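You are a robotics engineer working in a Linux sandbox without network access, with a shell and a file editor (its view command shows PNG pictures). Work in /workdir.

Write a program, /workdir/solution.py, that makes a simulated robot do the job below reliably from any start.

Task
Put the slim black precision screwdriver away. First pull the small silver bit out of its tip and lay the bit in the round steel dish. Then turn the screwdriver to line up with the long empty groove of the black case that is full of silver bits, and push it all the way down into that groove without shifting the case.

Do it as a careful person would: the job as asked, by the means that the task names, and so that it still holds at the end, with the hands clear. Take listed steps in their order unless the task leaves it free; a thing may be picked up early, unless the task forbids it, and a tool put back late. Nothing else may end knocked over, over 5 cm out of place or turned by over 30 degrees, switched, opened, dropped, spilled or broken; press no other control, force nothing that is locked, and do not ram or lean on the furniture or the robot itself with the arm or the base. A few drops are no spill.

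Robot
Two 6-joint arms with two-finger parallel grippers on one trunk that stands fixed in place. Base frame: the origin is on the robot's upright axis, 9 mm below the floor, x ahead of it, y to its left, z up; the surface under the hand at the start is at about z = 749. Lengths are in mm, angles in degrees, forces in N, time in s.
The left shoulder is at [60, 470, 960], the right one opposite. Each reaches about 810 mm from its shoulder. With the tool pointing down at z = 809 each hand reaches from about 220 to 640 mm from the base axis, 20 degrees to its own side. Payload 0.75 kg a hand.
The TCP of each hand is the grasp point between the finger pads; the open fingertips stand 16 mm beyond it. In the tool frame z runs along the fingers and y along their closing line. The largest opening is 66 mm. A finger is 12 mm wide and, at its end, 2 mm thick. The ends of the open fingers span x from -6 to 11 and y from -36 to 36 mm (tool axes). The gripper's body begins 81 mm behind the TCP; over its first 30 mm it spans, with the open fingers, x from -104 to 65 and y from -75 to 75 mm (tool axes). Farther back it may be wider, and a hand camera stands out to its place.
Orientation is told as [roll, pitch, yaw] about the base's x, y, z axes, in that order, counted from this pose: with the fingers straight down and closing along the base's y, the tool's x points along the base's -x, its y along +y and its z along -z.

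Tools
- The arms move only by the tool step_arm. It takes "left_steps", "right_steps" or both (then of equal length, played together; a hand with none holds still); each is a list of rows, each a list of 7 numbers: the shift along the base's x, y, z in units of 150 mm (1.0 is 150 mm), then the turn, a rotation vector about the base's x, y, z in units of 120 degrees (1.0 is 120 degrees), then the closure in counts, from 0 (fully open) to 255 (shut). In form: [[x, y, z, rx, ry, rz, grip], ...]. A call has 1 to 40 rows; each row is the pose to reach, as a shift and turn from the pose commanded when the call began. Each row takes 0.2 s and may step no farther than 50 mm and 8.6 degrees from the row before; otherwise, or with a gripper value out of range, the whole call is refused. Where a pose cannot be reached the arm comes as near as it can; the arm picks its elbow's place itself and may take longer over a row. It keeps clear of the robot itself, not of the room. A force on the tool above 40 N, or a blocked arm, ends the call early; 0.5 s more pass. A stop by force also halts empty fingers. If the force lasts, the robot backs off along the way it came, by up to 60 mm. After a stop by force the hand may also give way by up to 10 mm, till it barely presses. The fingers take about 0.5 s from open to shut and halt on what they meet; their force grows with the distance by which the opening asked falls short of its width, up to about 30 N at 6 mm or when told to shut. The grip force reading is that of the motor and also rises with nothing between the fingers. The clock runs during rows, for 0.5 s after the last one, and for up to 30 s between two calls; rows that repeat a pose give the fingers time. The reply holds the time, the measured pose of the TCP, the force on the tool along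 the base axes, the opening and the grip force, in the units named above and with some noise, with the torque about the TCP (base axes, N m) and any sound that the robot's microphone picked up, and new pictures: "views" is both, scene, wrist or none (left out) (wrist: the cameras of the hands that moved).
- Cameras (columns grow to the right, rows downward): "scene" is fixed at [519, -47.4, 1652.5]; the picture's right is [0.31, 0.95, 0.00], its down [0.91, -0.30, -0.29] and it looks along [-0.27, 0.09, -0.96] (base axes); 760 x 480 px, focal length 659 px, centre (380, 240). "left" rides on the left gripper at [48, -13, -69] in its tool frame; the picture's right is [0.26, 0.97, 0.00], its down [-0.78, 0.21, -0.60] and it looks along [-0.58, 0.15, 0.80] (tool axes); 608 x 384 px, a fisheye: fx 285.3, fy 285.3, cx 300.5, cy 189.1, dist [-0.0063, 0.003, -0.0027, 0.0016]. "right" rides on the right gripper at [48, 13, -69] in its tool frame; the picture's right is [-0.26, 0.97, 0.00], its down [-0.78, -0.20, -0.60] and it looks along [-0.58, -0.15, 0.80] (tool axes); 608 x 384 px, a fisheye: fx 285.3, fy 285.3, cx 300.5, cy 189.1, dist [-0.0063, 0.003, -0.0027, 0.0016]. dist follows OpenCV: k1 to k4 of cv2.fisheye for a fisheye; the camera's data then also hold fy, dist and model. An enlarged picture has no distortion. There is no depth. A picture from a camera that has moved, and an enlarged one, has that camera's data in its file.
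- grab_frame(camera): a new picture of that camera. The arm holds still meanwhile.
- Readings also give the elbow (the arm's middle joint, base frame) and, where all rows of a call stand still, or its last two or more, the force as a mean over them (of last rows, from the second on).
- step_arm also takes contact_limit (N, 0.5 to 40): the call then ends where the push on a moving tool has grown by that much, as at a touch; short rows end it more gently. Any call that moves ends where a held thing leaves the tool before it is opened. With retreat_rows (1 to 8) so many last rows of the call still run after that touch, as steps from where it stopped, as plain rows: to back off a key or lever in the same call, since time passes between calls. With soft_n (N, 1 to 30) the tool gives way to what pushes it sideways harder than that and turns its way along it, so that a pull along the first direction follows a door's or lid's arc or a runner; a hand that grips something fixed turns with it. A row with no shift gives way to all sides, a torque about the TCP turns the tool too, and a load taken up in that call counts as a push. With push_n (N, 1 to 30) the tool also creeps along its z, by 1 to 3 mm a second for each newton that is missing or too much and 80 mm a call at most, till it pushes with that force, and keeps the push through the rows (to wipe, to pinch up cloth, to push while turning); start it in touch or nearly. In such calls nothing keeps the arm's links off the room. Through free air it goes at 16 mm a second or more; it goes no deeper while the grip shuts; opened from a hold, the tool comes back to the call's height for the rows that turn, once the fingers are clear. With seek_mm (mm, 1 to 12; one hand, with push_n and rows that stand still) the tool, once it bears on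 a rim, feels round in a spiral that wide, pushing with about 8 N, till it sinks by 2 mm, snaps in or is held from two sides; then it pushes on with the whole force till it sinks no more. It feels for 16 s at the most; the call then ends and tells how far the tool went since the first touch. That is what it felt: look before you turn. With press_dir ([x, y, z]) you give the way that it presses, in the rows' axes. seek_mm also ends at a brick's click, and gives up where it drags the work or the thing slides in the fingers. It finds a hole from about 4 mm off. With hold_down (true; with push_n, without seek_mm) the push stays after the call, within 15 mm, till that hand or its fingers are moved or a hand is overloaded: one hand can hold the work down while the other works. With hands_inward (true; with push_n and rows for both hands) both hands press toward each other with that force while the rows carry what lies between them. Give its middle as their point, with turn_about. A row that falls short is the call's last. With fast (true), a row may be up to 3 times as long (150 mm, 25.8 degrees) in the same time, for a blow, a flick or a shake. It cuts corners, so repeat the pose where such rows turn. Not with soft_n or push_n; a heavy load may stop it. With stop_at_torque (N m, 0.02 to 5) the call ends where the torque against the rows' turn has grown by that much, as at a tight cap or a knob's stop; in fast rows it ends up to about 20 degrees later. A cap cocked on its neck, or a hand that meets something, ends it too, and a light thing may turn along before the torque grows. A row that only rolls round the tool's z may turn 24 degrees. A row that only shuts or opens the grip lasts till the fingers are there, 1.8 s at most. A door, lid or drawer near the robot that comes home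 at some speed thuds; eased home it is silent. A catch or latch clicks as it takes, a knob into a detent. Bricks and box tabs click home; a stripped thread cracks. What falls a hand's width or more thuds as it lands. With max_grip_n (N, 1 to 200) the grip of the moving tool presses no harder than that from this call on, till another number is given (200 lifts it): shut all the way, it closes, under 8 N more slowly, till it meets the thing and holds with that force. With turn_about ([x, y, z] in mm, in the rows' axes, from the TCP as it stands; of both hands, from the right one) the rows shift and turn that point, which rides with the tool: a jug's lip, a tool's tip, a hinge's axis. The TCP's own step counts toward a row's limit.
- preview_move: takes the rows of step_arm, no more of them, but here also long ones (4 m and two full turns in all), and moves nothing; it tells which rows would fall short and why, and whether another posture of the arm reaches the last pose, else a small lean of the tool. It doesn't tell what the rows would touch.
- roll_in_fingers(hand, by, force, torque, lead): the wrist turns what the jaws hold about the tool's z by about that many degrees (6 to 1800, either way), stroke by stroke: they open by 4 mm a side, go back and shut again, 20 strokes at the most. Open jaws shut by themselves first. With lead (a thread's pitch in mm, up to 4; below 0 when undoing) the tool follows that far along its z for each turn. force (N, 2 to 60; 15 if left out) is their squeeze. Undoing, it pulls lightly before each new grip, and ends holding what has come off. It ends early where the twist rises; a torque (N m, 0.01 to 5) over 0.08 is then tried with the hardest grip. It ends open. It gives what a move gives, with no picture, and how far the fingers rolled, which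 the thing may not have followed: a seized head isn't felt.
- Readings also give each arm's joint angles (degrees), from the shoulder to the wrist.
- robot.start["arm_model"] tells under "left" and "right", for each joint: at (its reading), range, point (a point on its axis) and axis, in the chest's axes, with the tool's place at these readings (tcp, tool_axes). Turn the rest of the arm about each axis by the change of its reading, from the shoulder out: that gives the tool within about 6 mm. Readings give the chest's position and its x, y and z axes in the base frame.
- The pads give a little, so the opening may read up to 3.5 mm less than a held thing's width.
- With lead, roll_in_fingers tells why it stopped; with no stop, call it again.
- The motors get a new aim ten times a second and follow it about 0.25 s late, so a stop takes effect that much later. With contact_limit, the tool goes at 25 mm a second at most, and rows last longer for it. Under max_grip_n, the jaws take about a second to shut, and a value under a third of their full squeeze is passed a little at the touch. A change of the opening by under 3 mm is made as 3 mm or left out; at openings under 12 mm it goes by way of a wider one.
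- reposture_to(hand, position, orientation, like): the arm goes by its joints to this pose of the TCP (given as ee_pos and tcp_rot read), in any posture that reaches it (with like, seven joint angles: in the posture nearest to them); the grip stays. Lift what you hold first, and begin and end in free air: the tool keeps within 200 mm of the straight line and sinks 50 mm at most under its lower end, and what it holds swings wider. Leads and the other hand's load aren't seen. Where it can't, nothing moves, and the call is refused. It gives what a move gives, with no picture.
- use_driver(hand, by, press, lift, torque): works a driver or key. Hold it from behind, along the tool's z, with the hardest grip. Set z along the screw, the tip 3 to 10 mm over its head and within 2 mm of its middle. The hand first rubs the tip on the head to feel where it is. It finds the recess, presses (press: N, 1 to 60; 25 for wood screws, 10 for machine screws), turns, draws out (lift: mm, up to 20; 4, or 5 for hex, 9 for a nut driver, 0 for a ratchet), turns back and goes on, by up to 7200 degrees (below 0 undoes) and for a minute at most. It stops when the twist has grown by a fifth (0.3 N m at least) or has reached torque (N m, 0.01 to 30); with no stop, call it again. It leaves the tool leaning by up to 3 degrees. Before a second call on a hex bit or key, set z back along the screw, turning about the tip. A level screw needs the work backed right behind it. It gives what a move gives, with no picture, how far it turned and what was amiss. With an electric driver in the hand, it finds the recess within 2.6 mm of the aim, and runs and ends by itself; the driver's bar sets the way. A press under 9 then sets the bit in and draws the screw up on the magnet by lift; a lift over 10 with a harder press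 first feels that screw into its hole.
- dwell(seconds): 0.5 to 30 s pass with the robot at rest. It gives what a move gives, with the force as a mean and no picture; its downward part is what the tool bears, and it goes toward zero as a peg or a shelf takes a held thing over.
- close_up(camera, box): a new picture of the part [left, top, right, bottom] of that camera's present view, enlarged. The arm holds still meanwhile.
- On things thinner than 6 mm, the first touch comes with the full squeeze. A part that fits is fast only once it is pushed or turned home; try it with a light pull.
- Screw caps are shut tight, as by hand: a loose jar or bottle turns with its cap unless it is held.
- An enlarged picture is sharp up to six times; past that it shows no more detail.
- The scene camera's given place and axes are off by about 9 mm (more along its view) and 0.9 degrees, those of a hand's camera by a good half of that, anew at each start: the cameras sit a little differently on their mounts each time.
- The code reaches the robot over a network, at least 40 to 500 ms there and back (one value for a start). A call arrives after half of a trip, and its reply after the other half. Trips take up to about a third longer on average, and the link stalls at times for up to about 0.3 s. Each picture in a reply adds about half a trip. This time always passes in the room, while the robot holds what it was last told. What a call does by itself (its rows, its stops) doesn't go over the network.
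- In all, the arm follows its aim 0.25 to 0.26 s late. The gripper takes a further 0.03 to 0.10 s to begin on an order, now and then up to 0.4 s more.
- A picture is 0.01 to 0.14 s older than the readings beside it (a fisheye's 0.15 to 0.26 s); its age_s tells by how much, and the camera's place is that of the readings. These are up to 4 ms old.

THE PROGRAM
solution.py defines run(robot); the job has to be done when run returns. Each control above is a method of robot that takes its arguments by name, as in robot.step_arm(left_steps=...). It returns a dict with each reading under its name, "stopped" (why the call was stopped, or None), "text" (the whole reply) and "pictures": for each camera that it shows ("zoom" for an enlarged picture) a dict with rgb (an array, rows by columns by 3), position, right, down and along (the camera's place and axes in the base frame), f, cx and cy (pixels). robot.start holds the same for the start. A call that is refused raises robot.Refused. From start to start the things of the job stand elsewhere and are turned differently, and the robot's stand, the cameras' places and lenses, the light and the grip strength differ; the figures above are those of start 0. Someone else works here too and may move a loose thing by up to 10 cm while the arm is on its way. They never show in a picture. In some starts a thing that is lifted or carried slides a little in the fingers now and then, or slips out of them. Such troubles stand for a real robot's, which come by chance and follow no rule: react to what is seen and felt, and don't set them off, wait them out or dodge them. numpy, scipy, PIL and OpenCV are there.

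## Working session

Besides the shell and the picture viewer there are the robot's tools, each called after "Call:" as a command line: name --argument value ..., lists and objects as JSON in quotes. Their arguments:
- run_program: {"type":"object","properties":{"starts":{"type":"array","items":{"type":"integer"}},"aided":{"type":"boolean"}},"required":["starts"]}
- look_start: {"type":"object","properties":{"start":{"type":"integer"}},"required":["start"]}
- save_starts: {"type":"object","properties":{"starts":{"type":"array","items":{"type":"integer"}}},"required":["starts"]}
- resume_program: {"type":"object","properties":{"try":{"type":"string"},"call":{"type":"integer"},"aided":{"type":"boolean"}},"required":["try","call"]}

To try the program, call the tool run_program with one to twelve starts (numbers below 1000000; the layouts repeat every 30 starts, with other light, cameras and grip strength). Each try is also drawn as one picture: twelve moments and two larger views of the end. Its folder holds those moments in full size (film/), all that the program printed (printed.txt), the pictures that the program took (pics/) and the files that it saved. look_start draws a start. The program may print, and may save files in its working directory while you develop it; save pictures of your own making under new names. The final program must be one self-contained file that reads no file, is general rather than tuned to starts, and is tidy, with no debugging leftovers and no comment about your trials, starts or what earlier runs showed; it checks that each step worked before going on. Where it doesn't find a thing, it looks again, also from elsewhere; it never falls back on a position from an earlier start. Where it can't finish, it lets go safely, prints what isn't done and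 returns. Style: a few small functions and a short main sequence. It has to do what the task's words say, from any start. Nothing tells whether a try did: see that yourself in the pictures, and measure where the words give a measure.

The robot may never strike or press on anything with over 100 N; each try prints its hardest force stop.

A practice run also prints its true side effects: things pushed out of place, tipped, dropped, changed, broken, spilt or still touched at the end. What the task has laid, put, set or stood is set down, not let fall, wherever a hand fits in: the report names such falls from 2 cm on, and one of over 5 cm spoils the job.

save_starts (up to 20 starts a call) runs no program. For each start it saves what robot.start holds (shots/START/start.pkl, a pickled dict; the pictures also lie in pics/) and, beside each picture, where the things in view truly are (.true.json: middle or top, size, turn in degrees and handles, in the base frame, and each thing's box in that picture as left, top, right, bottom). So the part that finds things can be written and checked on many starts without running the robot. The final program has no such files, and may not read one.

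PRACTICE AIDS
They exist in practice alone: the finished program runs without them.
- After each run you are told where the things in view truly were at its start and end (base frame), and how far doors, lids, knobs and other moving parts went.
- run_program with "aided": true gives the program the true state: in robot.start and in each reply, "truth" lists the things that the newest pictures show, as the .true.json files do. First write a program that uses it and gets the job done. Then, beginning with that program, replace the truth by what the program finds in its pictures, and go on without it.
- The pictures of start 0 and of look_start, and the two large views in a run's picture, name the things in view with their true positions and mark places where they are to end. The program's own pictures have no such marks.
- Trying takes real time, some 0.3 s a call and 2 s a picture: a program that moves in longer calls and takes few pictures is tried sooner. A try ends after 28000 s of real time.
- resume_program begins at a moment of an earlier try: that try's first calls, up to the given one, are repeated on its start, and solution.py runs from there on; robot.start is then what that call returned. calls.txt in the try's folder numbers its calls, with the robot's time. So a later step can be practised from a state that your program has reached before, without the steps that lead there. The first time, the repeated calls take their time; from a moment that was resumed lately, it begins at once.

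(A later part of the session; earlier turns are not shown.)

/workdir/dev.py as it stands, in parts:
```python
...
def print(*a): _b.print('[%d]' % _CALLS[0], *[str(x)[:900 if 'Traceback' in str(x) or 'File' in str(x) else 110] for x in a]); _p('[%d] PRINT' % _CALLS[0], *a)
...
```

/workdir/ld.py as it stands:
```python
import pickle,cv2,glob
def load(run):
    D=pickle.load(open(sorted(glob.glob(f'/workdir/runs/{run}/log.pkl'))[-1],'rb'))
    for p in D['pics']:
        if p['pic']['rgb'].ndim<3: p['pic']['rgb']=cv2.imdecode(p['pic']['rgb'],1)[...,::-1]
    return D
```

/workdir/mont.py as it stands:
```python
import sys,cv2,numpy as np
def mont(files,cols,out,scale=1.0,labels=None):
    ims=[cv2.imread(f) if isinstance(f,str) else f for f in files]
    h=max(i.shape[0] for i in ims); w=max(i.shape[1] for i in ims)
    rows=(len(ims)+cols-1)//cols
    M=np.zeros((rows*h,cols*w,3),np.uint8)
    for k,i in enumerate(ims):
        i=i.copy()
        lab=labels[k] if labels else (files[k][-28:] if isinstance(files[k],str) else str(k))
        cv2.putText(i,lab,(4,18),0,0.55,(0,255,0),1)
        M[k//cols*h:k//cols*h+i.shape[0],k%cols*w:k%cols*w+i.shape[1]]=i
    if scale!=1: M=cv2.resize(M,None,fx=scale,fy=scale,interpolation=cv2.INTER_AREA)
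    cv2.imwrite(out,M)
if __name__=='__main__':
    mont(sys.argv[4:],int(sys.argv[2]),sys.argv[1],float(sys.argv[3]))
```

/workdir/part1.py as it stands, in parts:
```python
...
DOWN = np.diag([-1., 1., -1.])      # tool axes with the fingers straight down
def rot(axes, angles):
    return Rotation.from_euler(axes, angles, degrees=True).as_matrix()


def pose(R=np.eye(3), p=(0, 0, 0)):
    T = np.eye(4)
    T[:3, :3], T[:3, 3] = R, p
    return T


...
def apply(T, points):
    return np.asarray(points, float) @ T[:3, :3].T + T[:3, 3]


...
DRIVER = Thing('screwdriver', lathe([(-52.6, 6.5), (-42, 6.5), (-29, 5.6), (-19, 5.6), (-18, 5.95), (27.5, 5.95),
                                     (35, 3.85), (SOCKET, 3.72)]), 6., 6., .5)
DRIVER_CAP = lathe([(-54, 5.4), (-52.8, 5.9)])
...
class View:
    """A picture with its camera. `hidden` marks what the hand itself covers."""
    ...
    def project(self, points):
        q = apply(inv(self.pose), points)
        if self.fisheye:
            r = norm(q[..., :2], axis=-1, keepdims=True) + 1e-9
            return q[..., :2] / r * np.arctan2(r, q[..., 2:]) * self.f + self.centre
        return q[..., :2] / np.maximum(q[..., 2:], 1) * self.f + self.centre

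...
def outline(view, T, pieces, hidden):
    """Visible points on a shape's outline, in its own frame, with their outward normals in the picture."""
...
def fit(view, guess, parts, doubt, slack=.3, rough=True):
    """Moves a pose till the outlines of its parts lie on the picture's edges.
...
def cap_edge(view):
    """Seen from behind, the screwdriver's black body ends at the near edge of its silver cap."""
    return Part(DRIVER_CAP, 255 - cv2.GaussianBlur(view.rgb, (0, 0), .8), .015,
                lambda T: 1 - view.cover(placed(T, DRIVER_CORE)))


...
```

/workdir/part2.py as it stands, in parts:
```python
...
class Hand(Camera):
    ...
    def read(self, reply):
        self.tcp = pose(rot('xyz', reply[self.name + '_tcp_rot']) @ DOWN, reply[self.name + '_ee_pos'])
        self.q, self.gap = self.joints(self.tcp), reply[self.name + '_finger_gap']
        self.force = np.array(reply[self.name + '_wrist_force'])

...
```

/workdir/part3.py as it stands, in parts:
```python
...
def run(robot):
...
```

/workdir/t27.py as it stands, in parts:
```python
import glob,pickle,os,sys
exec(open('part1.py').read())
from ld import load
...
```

Call:
run_program --starts '[54,55,56,57,58,59,64,65,68,70]'

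```text
start 54: the program ran to its end; ended at 286 s after 227 calls; force stops 0; side effects: none; picture: runs/032_start54/film.png
truly, at the start (base frame, mm): precision screwdriver middle [442.0, 73.0, 750.0], turned 6.0 degrees; steel parts dish middle [296.0, 285.0, 759.0], turned 133.0 degrees; bit case groove top [349.0, -74.0, 751.0], turned 166.0 degrees; nut socket bit middle [357.0, -129.0, 765.0], turned 166.0 degrees; nut socket bit middle [371.0, -133.0, 765.0], turned 166.0 degrees; thick hex bit middle [360.0, -118.0, 765.0], turned 166.0 degrees; nut socket bit middle [385.0, -136.0, 765.0], turned 166.0 degrees; thick hex bit middle [374.0, -122.0, 765.0], turned 166.0 degrees; thin hex bit middle [362.0, -108.0, 765.0], turned 166.0 degrees; thin hex bit middle [376.0, -111.0, 765.0], turned 166.0 degrees; nut socket bit middle [399.0, -140.0, 765.0], turned 166.0 degrees; flat-tip bit middle [365.0, -97.0, 765.0], turned 166.0 degrees; thick hex bit middle [388.0, -126.0, 765.0], turned 166.0 degrees; flat-tip bit middle [379.0, -101.0, 765.0], turned 166.0 degrees; pointed bit middle [368.0, -87.0, 765.0], turned 166.0 degrees; thin hex bit middle [390.0, -115.0, 765.0], turned 166.0 degrees
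truly, at the end (base frame, mm): precision screwdriver middle [349.0, -76.0, 757.0], turned 74.0 degrees; steel parts dish middle [296.0, 285.0, 759.0], turned 133.0 degrees; bit case groove top [350.0, -73.0, 751.0], turned 165.0 degrees; cross-head bit middle [292.0, 285.0, 760.0], turned 172.0 degrees; motor driver board middle [540.0, 434.0, 750.0], turned 1.0 degrees; brass tip cleaner middle [522.0, 694.0, 756.0], turned 1.0 degrees; solder reel middle [552.0, 630.0, 756.0], turned 21.0 degrees; soldering iron stand middle [584.0, 524.0, 768.0], turned 1.0 degrees; soldering iron middle [616.0, 524.0, 779.0], turned 4.0 degrees; pliers middle [616.0, -518.0, 752.0], turned 101.0 degrees; solder wick spool middle [592.0, 691.0, 748.0], turned 51.0 degrees; nut socket bit middle [357.0, -129.0, 765.0], turned 166.0 degrees; nut socket bit middle [371.0, -132.0, 765.0], turned 166.0 degrees; nut socket bit middle [385.0, -136.0, 765.0], turned 166.0 degrees; nut socket bit middle [399.0, -140.0, 765.0], turned 166.0 degrees; nut socket bit middle [413.0, -143.0, 765.0], turned 166.0 degrees
truly, parts that move: checker test button slides from 0 (shut) to 2 (open) mm: -0 at the start, -0 to -0 on the way, -0 at the end; charger start button slides from 0 (shut) to 2 (open) mm: -0 at the start, -0 to -0 on the way, -0 at the end
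[148] stow_driver: the screwdriver has shifted in the fingers
[176] stow_driver: the screwdriver has shifted in the fingers

start 55: the program ran to its end; ended at 457 s after 399 calls; force stops 0; side effects: none; picture: runs/032_start55/film.png
truly, at the start (base frame, mm): precision screwdriver middle [504.0, -41.0, 754.0], turned 0.0 degrees; steel parts dish middle [372.0, 215.0, 763.0], turned -76.0 degrees; bit case groove top [397.0, -177.0, 755.0], turned 159.0 degrees; nut socket bit middle [453.0, -253.0, 769.0], turned 160.0 degrees; kitchen scale tare button middle [582.0, -330.0, 767.0], slid to -0.0 (shut 0.0, open 2.0); nut socket bit middle [439.0, -248.0, 769.0], turned 160.0 degrees; thick hex bit middle [457.0, -243.0, 769.0], turned 160.0 degrees; nut socket bit middle [426.0, -243.0, 769.0], turned 160.0 degrees; thick hex bit middle [443.0, -238.0, 769.0], turned 160.0 degrees; nut socket bit middle [412.0, -238.0, 769.0], turned 160.0 degrees; thin hex bit middle [461.0, -233.0, 769.0], turned 160.0 degrees; thick hex bit middle [430.0, -233.0, 769.0], turned 160.0 degrees; nut socket bit middle [399.0, -233.0, 769.0], turned 160.0 degrees; thick hex bit middle [416.0, -228.0, 769.0], turned 160.0 degrees; thin hex bit middle [433.0, -223.0, 769.0], turned 160.0 degrees; flat-tip bit middle [451.0, -218.0, 769.0], turned 160.0 degrees
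truly, at the end (base frame, mm): precision screwdriver middle [344.0, 0.0, 755.0], turned 101.0 degrees; steel parts dish middle [371.0, 215.0, 763.0], turned -76.0 degrees; bit case groove top [397.0, -177.0, 755.0], turned 159.0 degrees; nut socket bit middle [399.0, -233.0, 769.0], turned 160.0 degrees; nut socket bit middle [412.0, -238.0, 769.0], turned 160.0 degrees; nut socket bit middle [426.0, -243.0, 769.0], turned 160.0 degrees; nut socket bit middle [439.0, -248.0, 769.0], turned 160.0 degrees; nut socket bit middle [453.0, -253.0, 769.0], turned 160.0 degrees; thick hex bit middle [402.0, -223.0, 769.0], turned 160.0 degrees; cross-head bit middle [374.0, 209.0, 764.0], turned -6.0 degrees; thick hex bit middle [416.0, -228.0, 769.0], turned 160.0 degrees; thick hex bit middle [430.0, -233.0, 769.0], turned 160.0 degrees; thin hex bit middle [406.0, -213.0, 769.0], turned 160.0 degrees; thin hex bit middle [420.0, -218.0, 769.0], turned 160.0 degrees; thin hex bit middle [433.0, -223.0, 769.0], turned 160.0 degrees; thin hex bit middle [447.0, -228.0, 769.0], turned 160.0 degrees
truly, parts that move: kitchen scale tare button slides from 0 (shut) to 2 (open) mm: -0 at the start, -0 to -0 on the way, -0 at the end; checker test button slides from 0 (shut) to 2 (open) mm: -0 at the start, -0 to -0 on the way, -0 at the end; charger start button slides from 0 (shut) to 2 (open) mm: -0 at the start, -0 to -0 on the way, -0 at the end
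[96] stow_driver: the screwdriver has shifted in the fingers
[117] stow_driver: the screwdriver has shifted in the fingers
[138] stow_driver: the screwdriver has shifted in the fingers
[154] stow_driver: the screwdriver has shifted in the fingers
[175] stow_driver: the screwdriver has shifted in the fingers
[189] stow_driver: the screwdriver has shifted in the fingers
[209] stow_driver: the screwdriver has shifted in the fingers
[234] stow_driver: the screwdriver has shifted in the fingers
[250] stow_driver: the screwdriver has shifted in the fingers
[273] stow_driver: the screwdriver has shifted in the fingers
[295] stow_driver: the screwdriver has shifted in the fingers
[344] stow_driver: the screwdriver has shifted in the fingers
[362] stow_driver: the screwdriver has shifted in the fingers
[384] stow_driver: the screwdriver has shifted in the fingers
[399] Not done: push the screwdriver into the groove

start 56: the program ran to its end; ended at 234 s after 180 calls; force stops 0; side effects: none; picture: runs/032_start56/film.png
truly, at the start (base frame, mm): precision screwdriver middle [478.0, 96.0, 749.0], turned 11.0 degrees; steel parts dish middle [393.0, 336.0, 757.0], turned 156.0 degrees; bit case groove top [400.0, -59.0, 750.0], turned 171.0 degrees; nut socket bit middle [413.0, -113.0, 764.0], turned 171.0 degrees; pointed bit middle [428.0, -16.0, 764.0], turned 171.0 degrees; thick hex bit middle [414.0, -102.0, 764.0], turned 171.0 degrees; nut socket bit middle [427.0, -115.0, 764.0], turned 171.0 degrees; thin hex bit middle [416.0, -91.0, 764.0], turned 171.0 degrees; pointed bit middle [442.0, -18.0, 764.0], turned 171.0 degrees; thick hex bit middle [429.0, -105.0, 764.0], turned 171.0 degrees; flat-tip bit middle [418.0, -81.0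, 764.0], turned 171.0 degrees; nut socket bit middle [441.0, -118.0, 764.0], turned 171.0 degrees; thin hex bit middle [430.0, -94.0, 764.0], turned 171.0 degrees; pointed bit middle [420.0, -70.0, 764.0], turned 171.0 degrees; nut socket bit middle [421.0, -59.0, 764.0], turned 171.0 degrees; pointed bit middle [457.0, -21.0, 764.0], turned 171.0 degrees
truly, at the end (base frame, mm): precision screwdriver middle [400.0, -59.0, 757.0], turned -9.0 degrees; steel parts dish middle [393.0, 335.0, 757.0], turned 156.0 degrees; bit case groove top [400.0, -59.0, 750.0], turned 171.0 degrees; cross-head bit middle [392.0, 334.0, 758.0], turned -176.0 degrees; motor driver board middle [542.0, 464.0, 749.0], turned 6.0 degrees; brass tip cleaner middle [500.0, 721.0, 755.0], turned 6.0 degrees; soldering iron stand middle [578.0, 559.0, 766.0], turned 6.0 degrees; solder reel middle [536.0, 660.0, 755.0], turned 26.0 degrees; soldering iron middle [609.0, 562.0, 778.0], turned 10.0 degrees
truly, parts that move: checker test button slides from 0 (shut) to 2 (open) mm: -0 at the start, -0 to -0 on the way, -0 at the end; charger start button slides from 0 (shut) to 2 (open) mm: -0 at the start, -0 to -0 on the way, -0 at the end

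start 57: the program ran to its end; ended at 670 s after 450 calls; force stops 0; side effects: none; picture: runs/032_start57/film.png
truly, at the start (base frame, mm): precision screwdriver middle [539.0, 15.0, 750.0], turned 1.0 degrees; steel parts dish middle [531.0, 288.0, 759.0], turned -127.0 degrees; bit case groove top [437.0, -124.0, 751.0], turned 162.0 degrees; nut socket bit middle [440.0, -180.0, 765.0], turned 162.0 degrees; nut socket bit middle [454.0, -185.0, 765.0], turned 162.0 degrees; thick hex bit middle [444.0, -170.0, 765.0], turned 162.0 degrees; nut socket bit middle [468.0, -189.0, 765.0], turned 162.0 degrees; thin hex bit middle [447.0, -159.0, 765.0], turned 162.0 degrees; thick hex bit middle [458.0, -174.0, 765.0], turned 162.0 degrees; thin hex bit middle [461.0, -164.0, 765.0], turned 162.0 degrees; flat-tip bit middle [451.0, -149.0, 765.0], turned 162.0 degrees; thick hex bit middle [471.0, -179.0, 765.0], turned 162.0 degrees; nut socket bit middle [482.0, -194.0, 765.0], turned 162.0 degrees; pointed bit middle [454.0, -139.0, 765.0], turned 162.0 degrees; flat-tip bit middle [464.0, -154.0, 765.0], turned 162.0 degrees; thin hex bit middle [475.0, -168.0, 765.0], turned 162.0 degrees
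truly, at the end (base frame, mm): precision screwdriver middle [436.0, -126.0, 757.0], turned 72.0 degrees; steel parts dish middle [530.0, 288.0, 759.0], turned -127.0 degrees; bit case groove top [437.0, -124.0, 751.0], turned 162.0 degrees; nut socket bit middle [440.0, -180.0, 765.0], turned 162.0 degrees; nut socket bit middle [468.0, -189.0, 765.0], turned 162.0 degrees; nut socket bit middle [482.0, -194.0, 765.0], turned 162.0 degrees; nut socket bit middle [496.0, -198.0, 765.0], turned 162.0 degrees; thick hex bit middle [458.0, -174.0, 765.0], turned 162.0 degrees; thick hex bit middle [471.0, -179.0, 765.0], turned 162.0 degrees; thick hex bit middle [485.0, -183.0, 765.0], turned 162.0 degrees; thin hex bit middle [447.0, -159.0, 765.0], turned 162.0 degrees
truly, parts that move: charger start button slides from 0 (shut) to 2 (open) mm: -0 at the start, -0 to -0 on the way, -0 at the end; checker test button slides from 0 (shut) to 2 (open) mm: -0 at the start, -0 to -0 on the way, -0 at the end; kitchen scale tare button slides from 0 (shut) to 2 (open) mm: -0 at the start, -0 to -0 on the way, -0 at the end
[74] pull_bit: the right arm was stopped: stopped in row 4 (right hand): the held thing left the tool; the commande
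[167] stow_driver: the screwdriver has shifted in the fingers
[193] stow_driver: the screwdriver is no longer where the right hand saw it
[203] stow_driver: the right hand does not reach far enough
[237] stow_driver: the left arm was stopped: stopped in row 4 (left hand): the held thing left the tool; the command
[272] stow_driver: the left arm was stopped: stopped in row 4 (left hand): the held thing left the tool; the command
[301] stow_driver: the left arm was stopped: stopped in row 4 (left hand): the held thing left the tool; the command
[385] stow_driver: the screwdriver has shifted in the fingers

start 58: the program ran to its end; ended at 464 s after 294 calls; force stops 0; side effects: none; picture: runs/032_start58/film.png
truly, at the start (base frame, mm): precision screwdriver middle [526.0, 90.0, 740.0], turned 6.0 degrees; steel parts dish middle [382.0, 365.0, 748.0], turned -175.0 degrees; bit case groove top [436.0, -58.0, 741.0], turned 166.0 degrees; nut socket bit middle [443.0, -113.0, 755.0], turned 166.0 degrees; thick hex bit middle [446.0, -103.0, 755.0], turned 166.0 degrees; nut socket bit middle [457.0, -117.0, 755.0], turned 166.0 degrees; thin hex bit middle [449.0, -92.0, 755.0], turned 166.0 degrees; flat-tip bit middle [451.0, -81.0, 755.0], turned 166.0 degrees; thick hex bit middle [460.0, -106.0, 755.0], turned 166.0 degrees; pointed bit middle [454.0, -71.0, 755.0], turned 166.0 degrees; nut socket bit middle [457.0, -60.0, 755.0], turned 166.0 degrees; thin hex bit middle [463.0, -95.0, 755.0], turned 166.0 degrees; nut socket bit middle [472.0, -120.0, 755.0], turned 166.0 degrees; flat-tip bit middle [465.0, -85.0, 755.0], turned 166.0 degrees; pointed bit middle [467.0, -18.0, 755.0], turned 166.0 degrees; thick hex bit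 middle [474.0, -109.0, 755.0], turned 166.0 degrees
truly, at the end (base frame, mm): precision screwdriver middle [434.0, -60.0, 747.0], turned 165.0 degrees; steel parts dish middle [382.0, 365.0, 748.0], turned -175.0 degrees; bit case groove top [436.0, -58.0, 741.0], turned 166.0 degrees; cross-head bit middle [382.0, 360.0, 749.0], turned -174.0 degrees; motor driver board middle [621.0, 451.0, 739.0], turned 1.0 degrees
truly, parts that move: checker test button slides from 0 (shut) to 2 (open) mm: -0 at the start, -0 to -0 on the way, -0 at the end; charger start button slides from 0 (shut) to 2 (open) mm: -0 at the start, -0 to -0 on the way, -0 at the end; kitchen scale tare button slides from 0 (shut) to 2 (open) mm: -0 at the start, -0 to -0 on the way, -0 at the end
[151] stow_driver: the screwdriver has shifted in the fingers
[191] stow_driver: the right arm was stopped: stopped in row 7 (right hand): the held thing left the tool; the comma
[209] stow_driver: the screwdriver is no longer where the right hand saw it

start 59: the program ran to its end; ended at 224 s after 166 calls; force stops 0; side effects: none; picture: runs/032_start59/film.png
truly, at the start (base frame, mm): precision screwdriver middle [457.0, 27.0, 749.0], turned 1.0 degrees; steel parts dish middle [442.0, 161.0, 758.0], turned -22.0 degrees; bit case groove top [355.0, -112.0, 750.0], turned 162.0 degrees; nut socket bit middle [372.0, -173.0, 764.0], turned 162.0 degrees; nut socket bit middle [359.0, -168.0, 764.0], turned 162.0 degrees; nut socket bit middle [386.0, -177.0, 764.0], turned 162.0 degrees; nut socket bit middle [400.0, -182.0, 764.0], turned 162.0 degrees; nut socket bit middle [414.0, -186.0, 764.0], turned 162.0 degrees; thick hex bit middle [376.0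, -162.0, 764.0], turned 162.0 degrees; thick hex bit middle [362.0, -158.0, 764.0], turned 162.0 degrees; thick hex bit middle [390.0, -167.0, 764.0], turned 162.0 degrees; thick hex bit middle [403.0, -171.0, 764.0], turned 162.0 degrees; thin hex bit middle [379.0, -152.0, 764.0], turned 162.0 degrees; thin hex bit middle [366.0, -147.0, 764.0], turned 162.0 degrees; thin hex bit middle [393.0, -157.0, 764.0], turned 162.0 degrees; thick hex bit middle [417.0, -176.0, 764.0], turned 162.0 degrees
truly, at the end (base frame, mm): precision screwdriver middle [354.0, -114.0, 756.0], turned 72.0 degrees; steel parts dish middle [442.0, 161.0, 758.0], turned -22.0 degrees; bit case groove top [355.0, -112.0, 750.0], turned 162.0 degrees; nut socket bit middle [373.0, -172.0, 764.0], turned 162.0 degrees; nut socket bit middle [359.0, -168.0, 764.0], turned 162.0 degrees; nut socket bit middle [386.0, -177.0, 764.0], turned 162.0 degrees; nut socket bit middle [400.0, -182.0, 764.0], turned 162.0 degrees; pliers middle [590.0, -574.0, 751.0], turned 97.0 degrees; nut socket bit middle [414.0, -186.0, 764.0], turned 162.0 degrees; thick hex bit middle [376.0, -162.0, 764.0], turned 162.0 degrees; thick hex bit middle [390.0, -167.0, 764.0], turned 162.0 degrees; thick hex bit middle [404.0, -171.0, 764.0], turned 162.0 degrees; thick hex bit middle [417.0, -176.0, 764.0], turned 162.0 degrees; thin hex bit middle [380.0, -152.0, 764.0], turned 162.0 degrees; thin hex bit middle [393.0, -156.0, 764.0], turned 162.0 degrees; thin hex bit middle [366.0, -147.0, 764.0], turned 162.0 degrees
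truly, parts that move: checker test button slides from 0 (shut) to 2 (open) mm: -0 at the start, -0 to -0 on the way, -0 at the end; charger start button slides from 0 (shut) to 2 (open) mm: -0 at the start, -0 to -0 on the way, -0 at the end

start 64: the program ran to its end; ended at 190 s after 128 calls; force stops 0; side effects: none; picture: runs/032_start64/film.png
truly, at the start (base frame, mm): precision screwdriver middle [459.0, -21.0, 753.0], turned 2.0 degrees; steel parts dish middle [404.0, 241.0, 761.0], turned 173.0 degrees; bit case groove top [358.0, -161.0, 753.0], turned 162.0 degrees; kitchen scale tare button middle [548.0, -307.0, 766.0], slid to -0.0 (shut 0.0, open 2.0); nut socket bit middle [416.0, -235.0, 768.0], turned 162.0 degrees; nut socket bit middle [403.0, -231.0, 768.0], turned 162.0 degrees; thick hex bit middle [420.0, -225.0, 768.0], turned 162.0 degrees; nut socket bit middle [389.0, -226.0, 768.0], turned 162.0 degrees; thick hex bit middle [406.0, -220.0, 768.0], turned 162.0 degrees; thin hex bit middle [423.0, -215.0, 768.0], turned 162.0 degrees; nut socket bit middle [375.0, -222.0, 767.0], turned 162.0 degrees; thick hex bit middle [392.0, -216.0, 768.0], turned 162.0 degrees; thin hex bit middle [409.0, -210.0, 768.0], turned 162.0 degrees; flat-tip bit middle [427.0, -204.0, 768.0], turned 162.0 degrees; nut socket bit middle [361.0, -217.0, 768.0], turned 162.0 degrees; thick hex bit middle [378.0, -211.0, 768.0], turned 162.0 degrees
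truly, at the end (base frame, mm): precision screwdriver middle [358.0, -159.0, 760.0], turned 161.0 degrees; steel parts dish middle [404.0, 241.0, 761.0], turned 173.0 degrees; bit case groove top [358.0, -161.0, 753.0], turned 162.0 degrees; nut socket bit middle [362.0, -217.0, 768.0], turned 162.0 degrees; nut socket bit middle [375.0, -221.0, 767.0], turned 162.0 degrees; cross-head bit middle [402.0, 239.0, 762.0], turned 178.0 degrees; nut socket bit middle [389.0, -226.0, 767.0], turned 162.0 degrees; nut socket bit middle [403.0, -231.0, 768.0], turned 162.0 degrees; nut socket bit middle [417.0, -235.0, 768.0], turned 162.0 degrees; thick hex bit middle [365.0, -207.0, 768.0], turned 162.0 degrees; thick hex bit middle [379.0, -211.0, 768.0], turned 162.0 degrees; thick hex bit middle [392.0, -216.0, 768.0], turned 162.0 degrees; thick hex bit middle [406.0, -220.0, 768.0], turned 162.0 degrees; thick hex bit middle [420.0, -225.0, 768.0], turned 162.0 degrees; thin hex bit middle [368.0, -196.0, 768.0], turned 162.0 degrees; thin hex bit middle [382.0, -201.0, 768.0], turned 162.0 degrees
truly, parts that move: kitchen scale tare button slides from 0 (shut) to 2 (open) mm: -0 at the start, -0 to -0 on the way, -0 at the end

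start 65: the program ran to its end; ended at 202 s after 142 calls; force stops 0; side effects: none; picture: runs/032_start65/film.png
truly, at the start (base frame, mm): precision screwdriver middle [465.0, -5.0, 742.0], turned 0.0 degrees; steel parts dish middle [430.0, 117.0, 750.0], turned -116.0 degrees; bit case groove top [360.0, -142.0, 743.0], turned 160.0 degrees; nut socket bit middle [389.0, -207.0, 757.0], turned 160.0 degrees; nut socket bit middle [375.0, -203.0, 757.0], turned 160.0 degrees; nut socket bit middle [403.0, -212.0, 757.0], turned 160.0 degrees; nut socket bit middle [362.0, -198.0, 757.0], turned 160.0 degrees; nut socket bit middle [416.0, -217.0, 757.0], turned 160.0 degrees; thick hex bit middle [393.0, -197.0, 757.0], turned 160.0 degrees; thick hex bit middle [379.0, -192.0, 757.0], turned 160.0 degrees; thick hex bit middle [406.0, -202.0, 757.0], turned 160.0 degrees; thick hex bit middle [365.0, -187.0, 757.0], turned 160.0 degrees; thick hex bit middle [420.0, -207.0, 757.0], turned 160.0 degrees; thin hex bit middle [396.0, -187.0, 757.0], turned 160.0 degrees; thin hex bit middle [383.0, -182.0, 757.0], turned 160.0 degrees; thin hex bit middle [410.0, -192.0, 757.0], turned 160.0 degrees
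truly, at the end (base frame, mm): precision screwdriver middle [359.0, -141.0, 749.0], turned 71.0 degrees; steel parts dish middle [429.0, 117.0, 750.0], turned -116.0 degrees; bit case groove top [360.0, -141.0, 743.0], turned 160.0 degrees; nut socket bit middle [362.0, -197.0, 757.0], turned 160.0 degrees; nut socket bit middle [376.0, -202.0, 757.0], turned 160.0 degrees; nut socket bit middle [389.0, -207.0, 757.0], turned 160.0 degrees; nut socket bit middle [403.0, -212.0, 757.0], turned 160.0 degrees; nut socket bit middle [416.0, -217.0, 757.0], turned 160.0 degrees; thick hex bit middle [379.0, -192.0, 757.0], turned 160.0 degrees; thick hex bit middle [393.0, -197.0, 757.0], turned 160.0 degrees; thick hex bit middle [407.0, -202.0, 757.0], turned 160.0 degrees; thick hex bit middle [420.0, -207.0, 757.0], turned 160.0 degrees; thin hex bit middle [369.0, -177.0, 757.0], turned 160.0 degrees; thin hex bit middle [383.0, -182.0, 757.0], turned 160.0 degrees; thin hex bit middle [397.0, -187.0, 757.0], turned 160.0 degrees; thin hex bit middle [410.0, -192.0, 757.0], turned 160.0 degrees
truly, parts that move: charger start button slides from 0 (shut) to 2 (open) mm: -0 at the start, -0 to -0 on the way, -0 at the end

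start 68: the program ran to its end; ended at 175 s after 136 calls; force stops 0; side effects: none; picture: runs/032_start68/film.png
truly, at the start (base frame, mm): precision screwdriver middle [455.0, -10.0, 747.0], turned -2.0 degrees; steel parts dish middle [373.0, 168.0, 755.0], turned -87.0 degrees; bit case groove top [345.0, -143.0, 747.0], turned 158.0 degrees; nut socket bit middle [359.0, -204.0, 761.0], turned 158.0 degrees; nut socket bit middle [346.0, -199.0, 762.0], turned 158.0 degrees; nut socket bit middle [372.0, -210.0, 762.0], turned 158.0 degrees; nut socket bit middle [386.0, -215.0, 762.0], turned 158.0 degrees; nut socket bit middle [399.0, -220.0, 762.0], turned 158.0 degrees; thick hex bit middle [363.0, -194.0, 762.0], turned 158.0 degrees; thick hex bit middle [350.0, -189.0, 762.0], turned 158.0 degrees; thick hex bit middle [377.0, -199.0, 762.0], turned 158.0 degrees; thick hex bit middle [390.0, -205.0, 762.0], turned 158.0 degrees; thin hex bit middle [367.0, -184.0, 762.0], turned 158.0 degrees; thin hex bit middle [354.0, -178.0, 762.0], turned 158.0 degrees; thin hex bit middle [381.0, -189.0, 762.0], turned 158.0 degrees; thick hex bit middle [403.0, -210.0, 762.0], turned 158.0 degrees
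truly, at the end (base frame, mm): precision screwdriver middle [344.0, -147.0, 754.0], turned 68.0 degrees; steel parts dish middle [373.0, 168.0, 755.0], turned -87.0 degrees; bit case groove top [346.0, -143.0, 747.0], turned 158.0 degrees; nut socket bit middle [373.0, -209.0, 761.0], turned 158.0 degrees; nut socket bit middle [386.0, -215.0, 762.0], turned 158.0 degrees; nut socket bit middle [359.0, -204.0, 761.0], turned 158.0 degrees; nut socket bit middle [400.0, -220.0, 762.0], turned 158.0 degrees; nut socket bit middle [346.0, -199.0, 762.0], turned 158.0 degrees; pliers middle [553.0, -618.0, 748.0], turned 93.0 degrees; thick hex bit middle [377.0, -199.0, 762.0], turned 158.0 degrees; thick hex bit middle [390.0, -205.0, 762.0], turned 158.0 degrees; thick hex bit middle [363.0, -194.0, 762.0], turned 158.0 degrees; thick hex bit middle [404.0, -210.0, 762.0], turned 158.0 degrees; kitchen scale tare button middle [527.0, -300.0, 760.0], slid to -0.0 (shut 0.0, open 2.0); thin hex bit middle [381.0, -189.0, 762.0], turned 158.0 degrees; thin hex bit middle [394.0, -194.0, 762.0], turned 158.0 degrees
truly, parts that move: kitchen scale tare button slides from 0 (shut) to 2 (open) mm: -0 at the start, -0 to -0 on the way, -0 at the end

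start 70: the program ran to its end; ended at 204 s after 124 calls; force stops 0; side effects: none; picture: runs/032_start70/film.png
truly, at the start (base frame, mm): precision screwdriver middle [483.0, -18.0, 746.0], turned 2.0 degrees; steel parts dish middle [383.0, 155.0, 755.0], turned -125.0 degrees; bit case groove top [381.0, -158.0, 747.0], turned 162.0 degrees; nut socket bit middle [385.0, -214.0, 761.0], turned 162.0 degrees; nut socket bit middle [399.0, -219.0, 761.0], turned 162.0 degrees; nut socket bit middle [413.0, -223.0, 761.0], turned 162.0 degrees; nut socket bit middle [426.0, -228.0, 761.0], turned 162.0 degrees; nut socket bit middle [402.0, -162.0, 761.0], turned 162.0 degrees; bit case middle [415.0, -170.0, 749.0], turned 162.0 degrees; kitchen scale tare button middle [572.0, -304.0, 759.0], slid to -0.0 (shut 0.0, open 2.0); kitchen scale middle [661.0, -254.0, 749.0], turned -93.0 degrees; spare chassis middle [620.0, -61.0, 748.0], turned -3.0 degrees; checker test button middle [626.0, 84.0, 767.0], slid to -0.0 (shut 0.0, open 2.0)
truly, at the end (base frame, mm): precision screwdriver middle [382.0, -159.0, 753.0], turned 72.0 degrees; steel parts dish middle [382.0, 155.0, 755.0], turned -125.0 degrees; bit case groove top [382.0, -158.0, 747.0], turned 162.0 degrees; nut socket bit middle [385.0, -214.0, 761.0], turned 162.0 degrees; nut socket bit middle [399.0, -218.0, 761.0], turned 162.0 degrees; nut socket bit middle [413.0, -223.0, 761.0], turned 162.0 degrees; nut socket bit middle [427.0, -227.0, 761.0], turned 162.0 degrees; nut socket bit middle [440.0, -232.0, 761.0], turned 162.0 degrees; thick hex bit middle [402.0, -208.0, 761.0], turned 162.0 degrees; thick hex bit middle [416.0, -213.0, 761.0], turned 162.0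 degrees; thick hex bit middle [430.0, -217.0, 761.0], turned 162.0 degrees; thick hex bit middle [444.0, -222.0, 761.0], turned 162.0 degrees; thin hex bit middle [392.0, -193.0, 761.0], turned 162.0 degrees; thin hex bit middle [406.0, -198.0, 761.0], turned 162.0 degrees; thin hex bit middle [420.0, -202.0, 761.0], turned 162.0 degrees; thin hex bit middle [433.0, -207.0, 761.0], turned 162.0 degrees
truly, parts that move: kitchen scale tare button slides from 0 (shut) to 2 (open) mm: -0 at the start, -0 to -0 on the way, -0 at the end; checker test button slides from 0 (shut) to 2 (open) mm: -0 at the start, -0 to -0 on the way, -0 at the end; charger start button slides from 0 (shut) to 2 (open) mm: -0 at the start, -0 to -0 on the way, -0 at the end
```

```bash
cd /workdir && for s in 54 55 56 57 58 59 64 65 68 70; do echo "-- $s"; grep -h -B1 "held q" runs/032_start$s/notes.txt | grep -v "^--" | sed 's/  */ /g; s/ in hand//' | paste - - | cut -c1-120 | head -12; done
```

```text
-- 54
 #21	[78] held q 0.74 0.92 11.2 [-8.9 0.2 -3.9] [-7. 0.1 -5.8] [ 0. -0.7 0.2]
 #32	[124] held q 0.35 0.95 11.2 [-7. -0. -5.8] [-7.4 -1.2 -6.2] [ 0.1 0.2 -0.1]
 #40	[148] held q 0.4 0.48 11.2 [-7.7 -1.1 -6.2] [-4.2 -3.2 -7. ] [-3.1 -2.8 -0.5]
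 #41	[151] held q 0.5 0.6 11.2 [-7.9 -1.2 -6.2] [-5.8 -2. -9.4] [-3.1 0.3 0.9]
 #49	[176] held q 0.48 0.47 11.2 [-5.8 -1.2 -6.2] [-2.1 -3.3 -7.1] [-3.2 -3.3 -0.5]
 #50	[179] held q 0.5 0.52 11.2 [-5.7 -1.2 -6.2] [-3.4 -1.8 -6.9] [-3.2 -2. 1. ]
 #58	[198] held q 0.52 0.5 11.2 [-5.3 -1.1 -6.2] [-0.9 -3.6 -6.7] [-3.1 -4.1 -0.5]
-- 55
 #17	[39] held q 0.48 0.94 11.6 [-7. -0.1 -3.9] [-5.5 -0.1 -5.9] [ 0.1 0.3 -0.6]
 #27	[78] held q 0.33 0.91 11.6 [-6.1 -0.3 -5.9] [-6.2 -1.4 -6. ] [ 0.1 0.4 -0.5]
 #34	[96] held q 0.43 0.28 11.6 [-6. -1.4 -6. ] [-3.9 -2.3 -5.5] [-3.2 -2.8 -0.8]
 #35	[99] held q 0.38 0.52 11.6 [-6. -1.3 -6. ] [ 0.4 -3.5 -9.9] [-3. -4.9 0.4]
 #41	[117] held q 0.48 0.44 11.6 [-6. -1.4 -6. ] [-2. -3.3 -8.2] [-3. -4.1 -0.3]
 #42	[120] held q 0.41 0.52 11.6 [-5.8 -1.3 -6. ] [ -2.1 -2.5 -10.3] [-3. -0.9 0.9]
 #48	[138] held q 0.48 0.41 11.6 [-6.3 -1.4 -6. ] [-9.6 -3. -5. ] [-2.8 3.4 0.4]
 #49	[141] held q 0.36 0.51 11.6 [-6.2 -1.3 -6. ] [ 0.7 -3.5 -10. ] [-2.8 -5.2 0.4]
 #55	[154] held q 0.43 0.42 11.6 [-6.4 -1.4 -6. ] [-2.6 -3.4 -8.4] [-3. -3.3 -0.1]
 #56	[157] held q 0.48 0.53 11.6 [-6. -1.4 -6. ] [ 0.6 -2.7 -10.9] [-3.3 -3.9 2. ]
 #62	[175] held q 0.43 0.48 11.6 [-6.1 -1.4 -6. ] [-0.7 -3.5 -8.3] [-2.8 -5.1 0.1]
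 #63	[178] held q 0.38 0.52 11.6 [-6. -1.3 -6. ] [-7.8 -2.9 -8.5] [-2.6 -4.8 0.4]
-- 56
 #25	[90] held q 1.0 0.98 11.5 [-8.6 -0.1 -3.9] [-6.6 -0.2 -6.3] [ 1. -0.4 0.4]
 #37	[126] held q 0.45 0.98 11.5 [-8.1 -0.2 -6.3] [-6.5 -0.1 -8.3] [ 1. -0.6 -0. ]
 #46	[153] held q 0.71 0.57 11.5 [-6.3 -0.3 -8.3] [-5.4 -1.8 -6.9] [ 3.4 -2.4 -0.8]
-- 57
 #28	[103] held q 0.63 0.91 11.5 [-10.5 0. -3.9] [-8.7 -0.3 -6.8] [ 1.8 0.1 -0. ]
 #39	[143] held q 0.37 0.92 11.5 [-11.1 -0.2 -6.8] [-10.3 1.2 -9.9] [ 1.8 1.6 -0.6]
 #48	[167] held q 0.25 0.32 11.5 [-7.7 1.1 -9.9] [-11.1 1.2 -8.4] [ 1.6 5.4 -0. ]
 #49	[170] held q 0.25 0.4 11.5 [-8. 1.2 -9.9] [ -7.3 0.6 -10.9] [1.9 1.5 0.1]
 #106	[385] held q 0.29 0.42 11.5 [-7.3 -0. -3.9] [-8.3 1.3 -4.3] [ 0.2 2.7 -0.2]
 #107	[388] held q 0.65 0.48 11.5 [-7.6 0.2 -3.9] [-5.3 0.8 -6.5] [0.5 0. 0.4]
 #116	[414] held q 0.9 0.44 11.5 [-5.7 0.4 -3.9] [-6.8 1.4 -3.8] [ 0.2 3.1 -0.1]
-- 58
 #21	[79] held q 0.67 0.94 11.5 [-7.5 0.1 -3.9] [-6.1 -0.3 -6.2] [ 1.9 -0.2 -0. ]
 #31	[118] held q 0.45 0.93 11.5 [-7.2 -0.3 -6.2] [-7.1 0.7 -7.6] [ 1.9 1. -0.1]
 #40	[151] held q 0.23 0.35 11.5 [-2.8 0.6 -7.6] [-4.8 0.7 -6.9] [1.1 4.3 0.4]
 #41	[154] held q 0.32 0.41 11.5 [-1.9 0.7 -7.6] [-4.3 0.7 -7.4] [1.2 3.6 0.4]
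 #65	[259] held q 1.0 0.47 11.5 [-8.2 0.2 -3.9] [-2.9 -1.7 -5.9] [-0.5 -5.1 1. ]
-- 59
 #21	[79] held q 1.0 0.92 11.4 [-8.6 0.2 -3.9] [-7.2 -0.4 -6.5] [ 0.1 0.3 -0.1]
 #31	[117] held q 1.0 0.92 11.4 [-7. -0.3 -6.5] [-7.6 -0.2 -7.1] [ 0.1 1.7 -0.2]
 #40	[137] held q 0.95 0.47 11.4 [-7.2 -0.5 -7.1] [-3.1 -3. -7. ] [ 0. -3.5 -0.6]
-- 64
 #17	[40] held q 0.42 0.95 11.3 [-6.9 -0. -3.9] [-5.5 -0.6 -4.2] [ 0.1 -2.2 -0.8]
 #27	[77] held q 0.8 0.93 11.3 [-6.7 -0.6 -4.2] [-6.2 -1.1 -4.8] [ 0.1 -2.1 -1. ]
 #36	[102] held q 1.0 0.29 11.3 [-2.1 -0.9 -4.8] [-0.5 -1.9 -2.2] [-1.7 -5.6 -0.6]
-- 65
 #17	[39] held q 0.47 0.89 11.3 [-9.9 -0.1 -3.9] [-8.4 0.2 -5.7] [-0.4 -0.3 0.3]
 #27	[79] held q 0.55 0.88 11.3 [-8.7 0.1 -5.7] [-8.7 0.3 -5.8] [-0.4 -0.8 -0.1]
 #36	[112] held q 0.75 0.42 11.3 [-9.2 0.2 -5.8] [-12.1 -0.1 -5.3] [4.2 2.5 0.6]
-- 68
 #17	[47] held q 0.33 0.9 11.6 [-10.4 -0.1 -3.9] [-8.7 -0.4 -6.6] [-0.1 0.7 -0.8]
 #27	[88] held q 0.95 0.95 11.6 [-9.2 -0.5 -6.6] [-9.7 -0.1 -6.5] [-0.1 1.3 -0.4]
 #36	[108] held q 1.0 0.49 11.6 [-9.7 -0.3 -6.5] [-6.9 -2.1 -6.2] [ 0.2 -2.2 -0.8]
-- 70
 #17	[40] held q 0.75 0.94 11.6 [-8.5 -0.1 -3.9] [-6.2 -0.2 -5.9] [-0.3 -0.7 0.3]
 #27	[83] held q 0.8 0.89 11.6 [-5.8 -0.3 -5.9] [-6. -0.1 -6. ] [-0.3 -0.4 0.6]
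 #33	[102] held q 0.9 0.55 11.6 [-7.1 -0. -6. ] [-8.7 -1. -4.4] [-6.9 0.5 1.1]
```

```bash
cd /workdir && cat > sh3.py <<'P'
import sys
exec(open('part1.py').read())
from ld import load
from mont import mont
ims=[];lab=[]
for a in sys.argv[3:]:
    if '_' in a: run=a; D=load(a.replace('_','_start')); continue
    n=int(a); v=View(D['pics'][n]['pic']); e=[e for e in D['log'] if e.get('n')==n][-1]
    im=np.uint8(255*(v.rgb/255)**.6)[...,::-1].copy()
    for T,c in ((e['guess'],(0,0,255)),(e['T'],(0,255,0))):
        for sh in (DRIVER.shape,DRIVER_CAP):
            p,_=outline(v,T,sh,v.hidden)
            for u in v.project(apply(T,p))[::2]: cv2.circle(im,tuple(int(round(x)) for x in u),1,c,-1)
    k=int(sys.argv[2])/max(im.shape[:2]); ims.append(cv2.resize(im,None,fx=k,fy=k,interpolation=cv2.INTER_AREA)); lab.append('%s #%d'%(run[-3:],n))
C=int(sys.argv[1]); h=max(i.shape[0] for i in ims); w=max(i.shape[1] for i in ims)
M=np.zeros((h*-(-len(ims)//C),w*C,3),np.uint8)
for k,(i,l) in enumerate(zip(ims,lab)):
    cv2.putText(i,l,(3,14),0,.5,(0,255,255)); M[k//C*h:k//C*h+i.shape[0],k%C*w:k%C*w+i.shape[1]]=i
cv2.imwrite('v/a.png',M)
P
python3 sh3.py 3 520 032_55 17 27 34 032_57 28 39 48 032_58 21 31 40
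```

```text
(no output)
```

View /workdir/v/a.png

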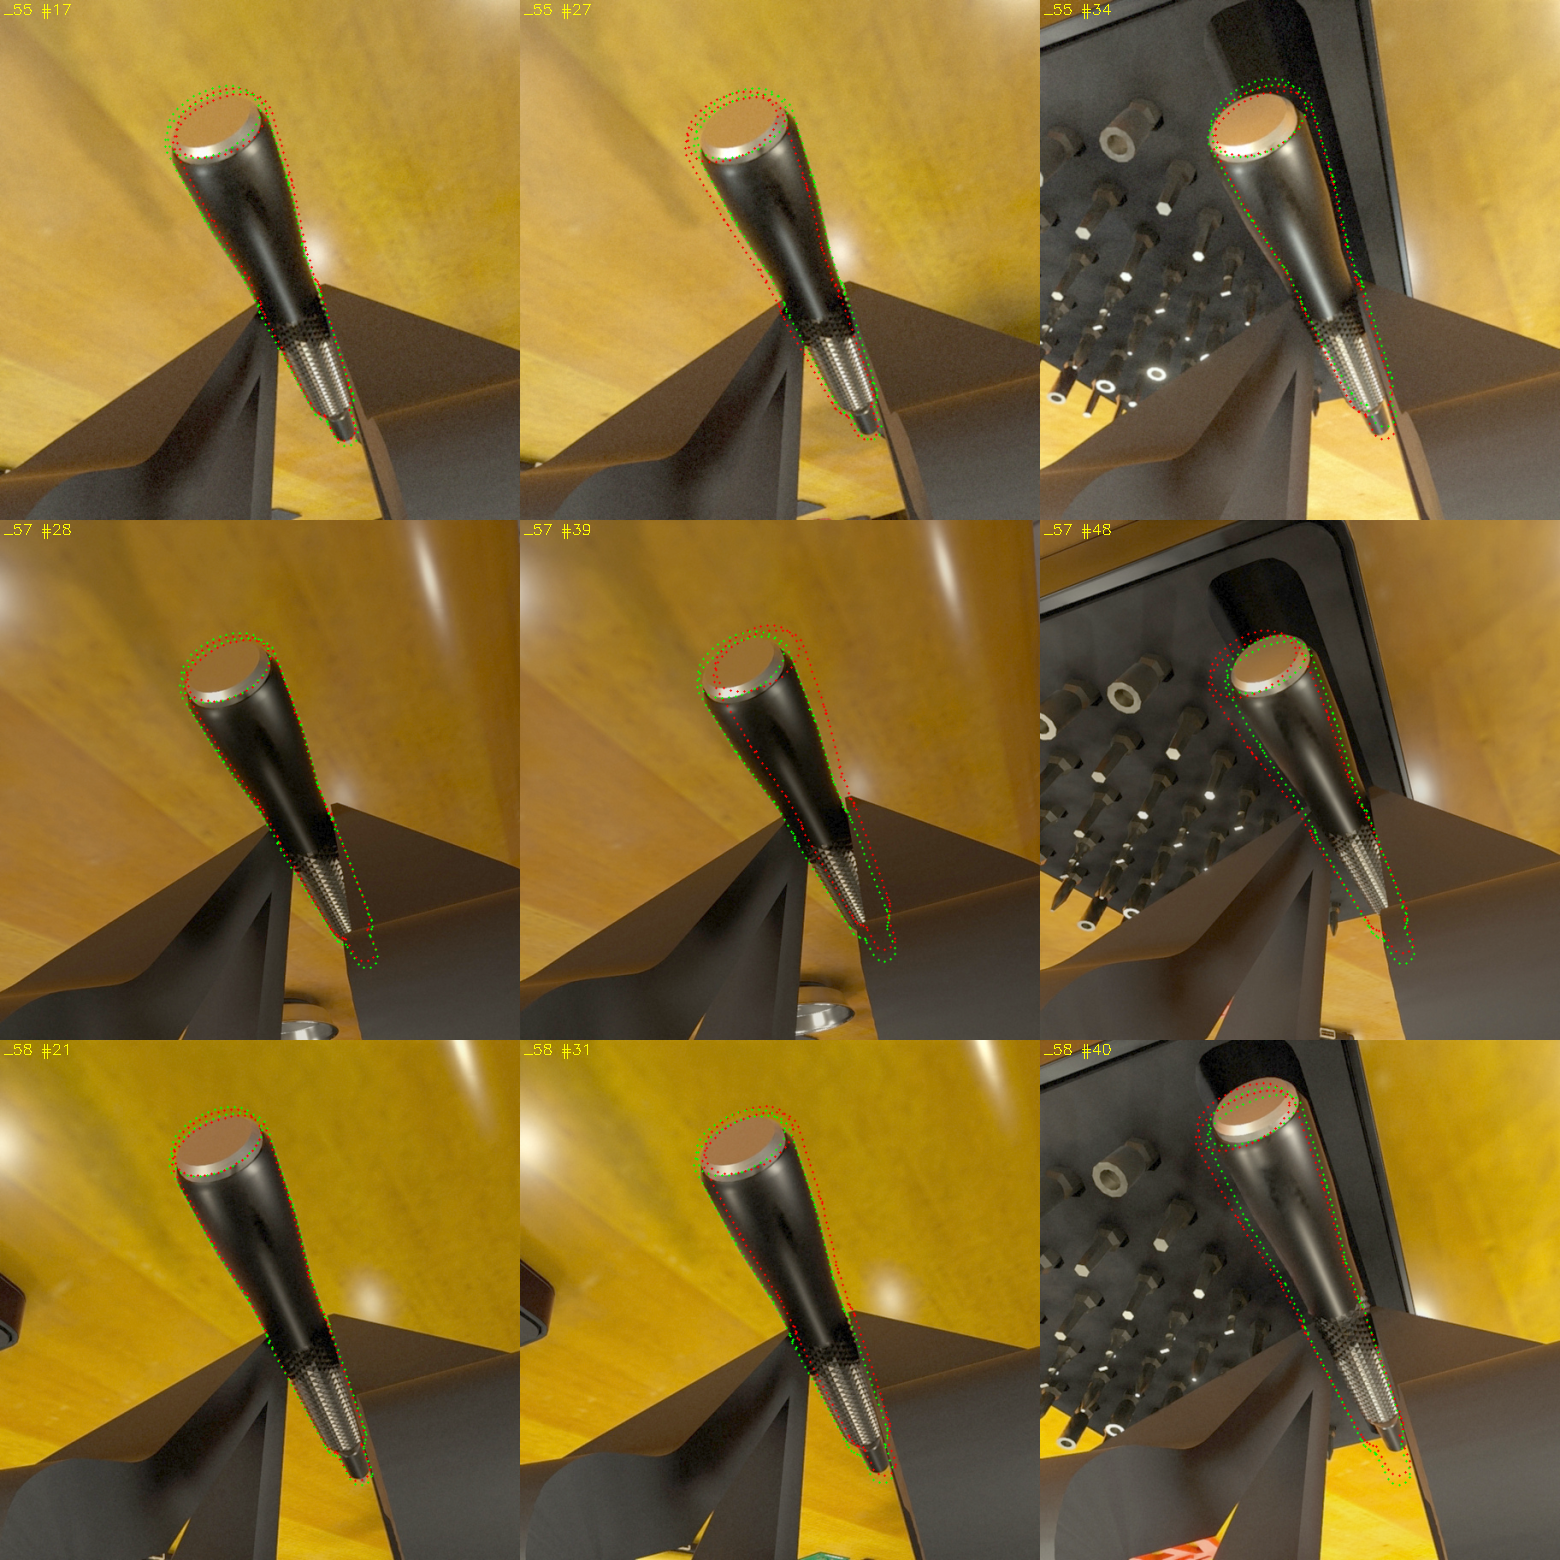

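```bash
cd /workdir && python3 - <<'P'
import pickle
D=pickle.load(open('runs/032_start57/log.pkl','rb'))
for l in D['log']:
    if 'call' in l and l['call'] in (102,103,142,143): print(l['call'],l['fn'],list(l['kw'])[:1],l['r'].get('right_ee_pos'),l['r'].get('right_tcp_rot'),list(l['r'])[:6])
P
cat > t28.py <<'P'
exec(open('part1.py').read())
from ld import load
import glob
np.set_printoptions(precision=2,suppress=True,linewidth=200)
for f in sorted(glob.glob('runs/03[12]*')):
    D=load(f[5:]); tcp={}; last=None
    for l in D['log']:
        if 'call' in l:
            if 'right_ee_pos' in l['r']: last=pose(rot('xyz',l['r']['right_tcp_rot'])@DOWN,l['r']['right_ee_pos'])
            tcp[l['call']]=last
    held=None; out=[]
    for e in D['log']:
        if e.get('thing')=='screwdriver' and not np.isscalar(e['doubt']):
            p=D['pics'][e['n']]; v=View(p['pic']); v.hidden=np.unpackbits(e['hidden'])[:v.hidden.size].reshape(v.hidden.shape); H=tcp[p['call']]
            if held is not None and len(out)<4:
                g=H@held; s=''
                for d in ((8,.3,.1,.01,.01,.01),(8,1,.1,.01,.01,.01)):
                    T,(q,)=fit(v,g,[cap_edge(v)],d); s+=' %.2f %s'%(q,(inv(g)@T)[:2,3].round(1))
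                out.append(('W' if e['q']>.8 else 'B')+s)
            if e['q']>.8: held=inv(H)@e['T']
    print(f[5:],' | '.join(out))
P
python3 t28.py
```

```text
102 step_arm ['right_steps'] [332.9, 2.8, 829.2] [2.3, -24.9, 74.2] ['stopped', 'text', 'time_s', 'left_ee_pos', 'left_tcp_rot', 'left_wrist_force']
103 close_up ['camera'] None None ['stopped', 'text', '1.79 times; it has an f, cx and cy of its own']
142 close_up ['camera'] None None ['stopped', 'text', '2.94 times; it has an f, cx and cy of its own']
143 close_up ['camera'] None None ['stopped', 'text', '1.75 times; it has an f, cx and cy of its own']
031_start31 W 0.75 [ 0.5 -0.1] 0.75 [ 0.5 -0.4] | B 1.00 [-0.  -0.1] 1.00 [ 0.  -0.1] | B 0.95 [0.2 0.1] 1.00 [0.1 0.1] | B 0.95 [-0.1  0.2] 0.95 [-0.2  0.4]
031_start36 W 0.71 [-0.2  0.1] 0.57 [-0.1 -0.2]
031_start42 W 0.64 [-3.  0.] 0.64 [-3.  0.]
031_start46 W 0.77 [ 1.1 -0.2] 0.43 [0.6 0.5]
031_start51 W 0.76 [0.6 0.1] 0.81 [0.6 0.1]
032_start54 W 0.80 [-0.   0.2] 0.75 [-0.1  0.4] | B 0.95 [0.7 0.1] 0.95 [0.6 0.1] | B 0.84 [ 1.  -0.1] 0.70 [ 1.  -0.2] | B 0.90 [-1.1 -0.1] 0.90 [-1.1 -0.1]
032_start55 W 0.71 [-0.1  0.1] 0.52 [0.1 1. ] | B 1.00 [1. 0.] 1.00 [1. 0.] | B 1.00 [ 1.1 -0.2] 1.00 [ 1.1 -0.3] | B 1.00 [ 1.1 -0.1] 1.00 [ 1.1 -0.2]
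032_start56 W 0.95 [ 0.2 -0.2] 1.00 [ 0.2 -0.4] | B 0.90 [ 1.  -0.1] 0.90 [ 1.1 -0.1]
032_start57 W 0.53 [0.  0.1] 0.55 [0.1 0.4] | B 1.00 [0.7 0. ] 1.00 [0.7 0.1] | B 0.79 [ 1. -0.] 0.79 [ 1.  -0.1] | B 1.00 [-2.6  0. ] 1.00 [-2.6  0. ]
032_start58 W 0.71 [-0.2  0.1] 0.70 [-0.2  0.3] | B 0.81 [-3.5  0.2] 1.00 [-3.5  0.4] | B 0.90 [-3.4  0.1] 1.00 [-3.5  0.2] | B 1.00 [ 0.8 -0.2] 1.00 [ 0.9 -0.4]
032_start59 W 1.00 [-0.2  0.1] 1.00 [-0.2  0.1] | B 1.00 [-0.4  0.2] 1.00 [-0.4  0.3]
032_start64 W 0.85 [ 0.1 -0.2] 0.85 [ 0.2 -0.5] | B 1.00 [-3.3  0.2] 1.00 [-3.3  0.3]
032_start65 W 0.65 [ 0.8 -0. ] 0.55 [0.3 0.5] | B 0.90 [ 0.4 -0. ] 0.90 [ 0.4 -0.1]
032_start68 W 0.95 [0.7 0.2] 0.95 [0.6 0.3] | B 1.00 [-0.2  0. ] 1.00 [-0.2  0.1]
032_start70 W 0.81 [-0.3  0.2] 0.81 [-0.4  0.3] | B 0.81 [ 1.  -0.1] 0.48 [0.5 0.5]
```

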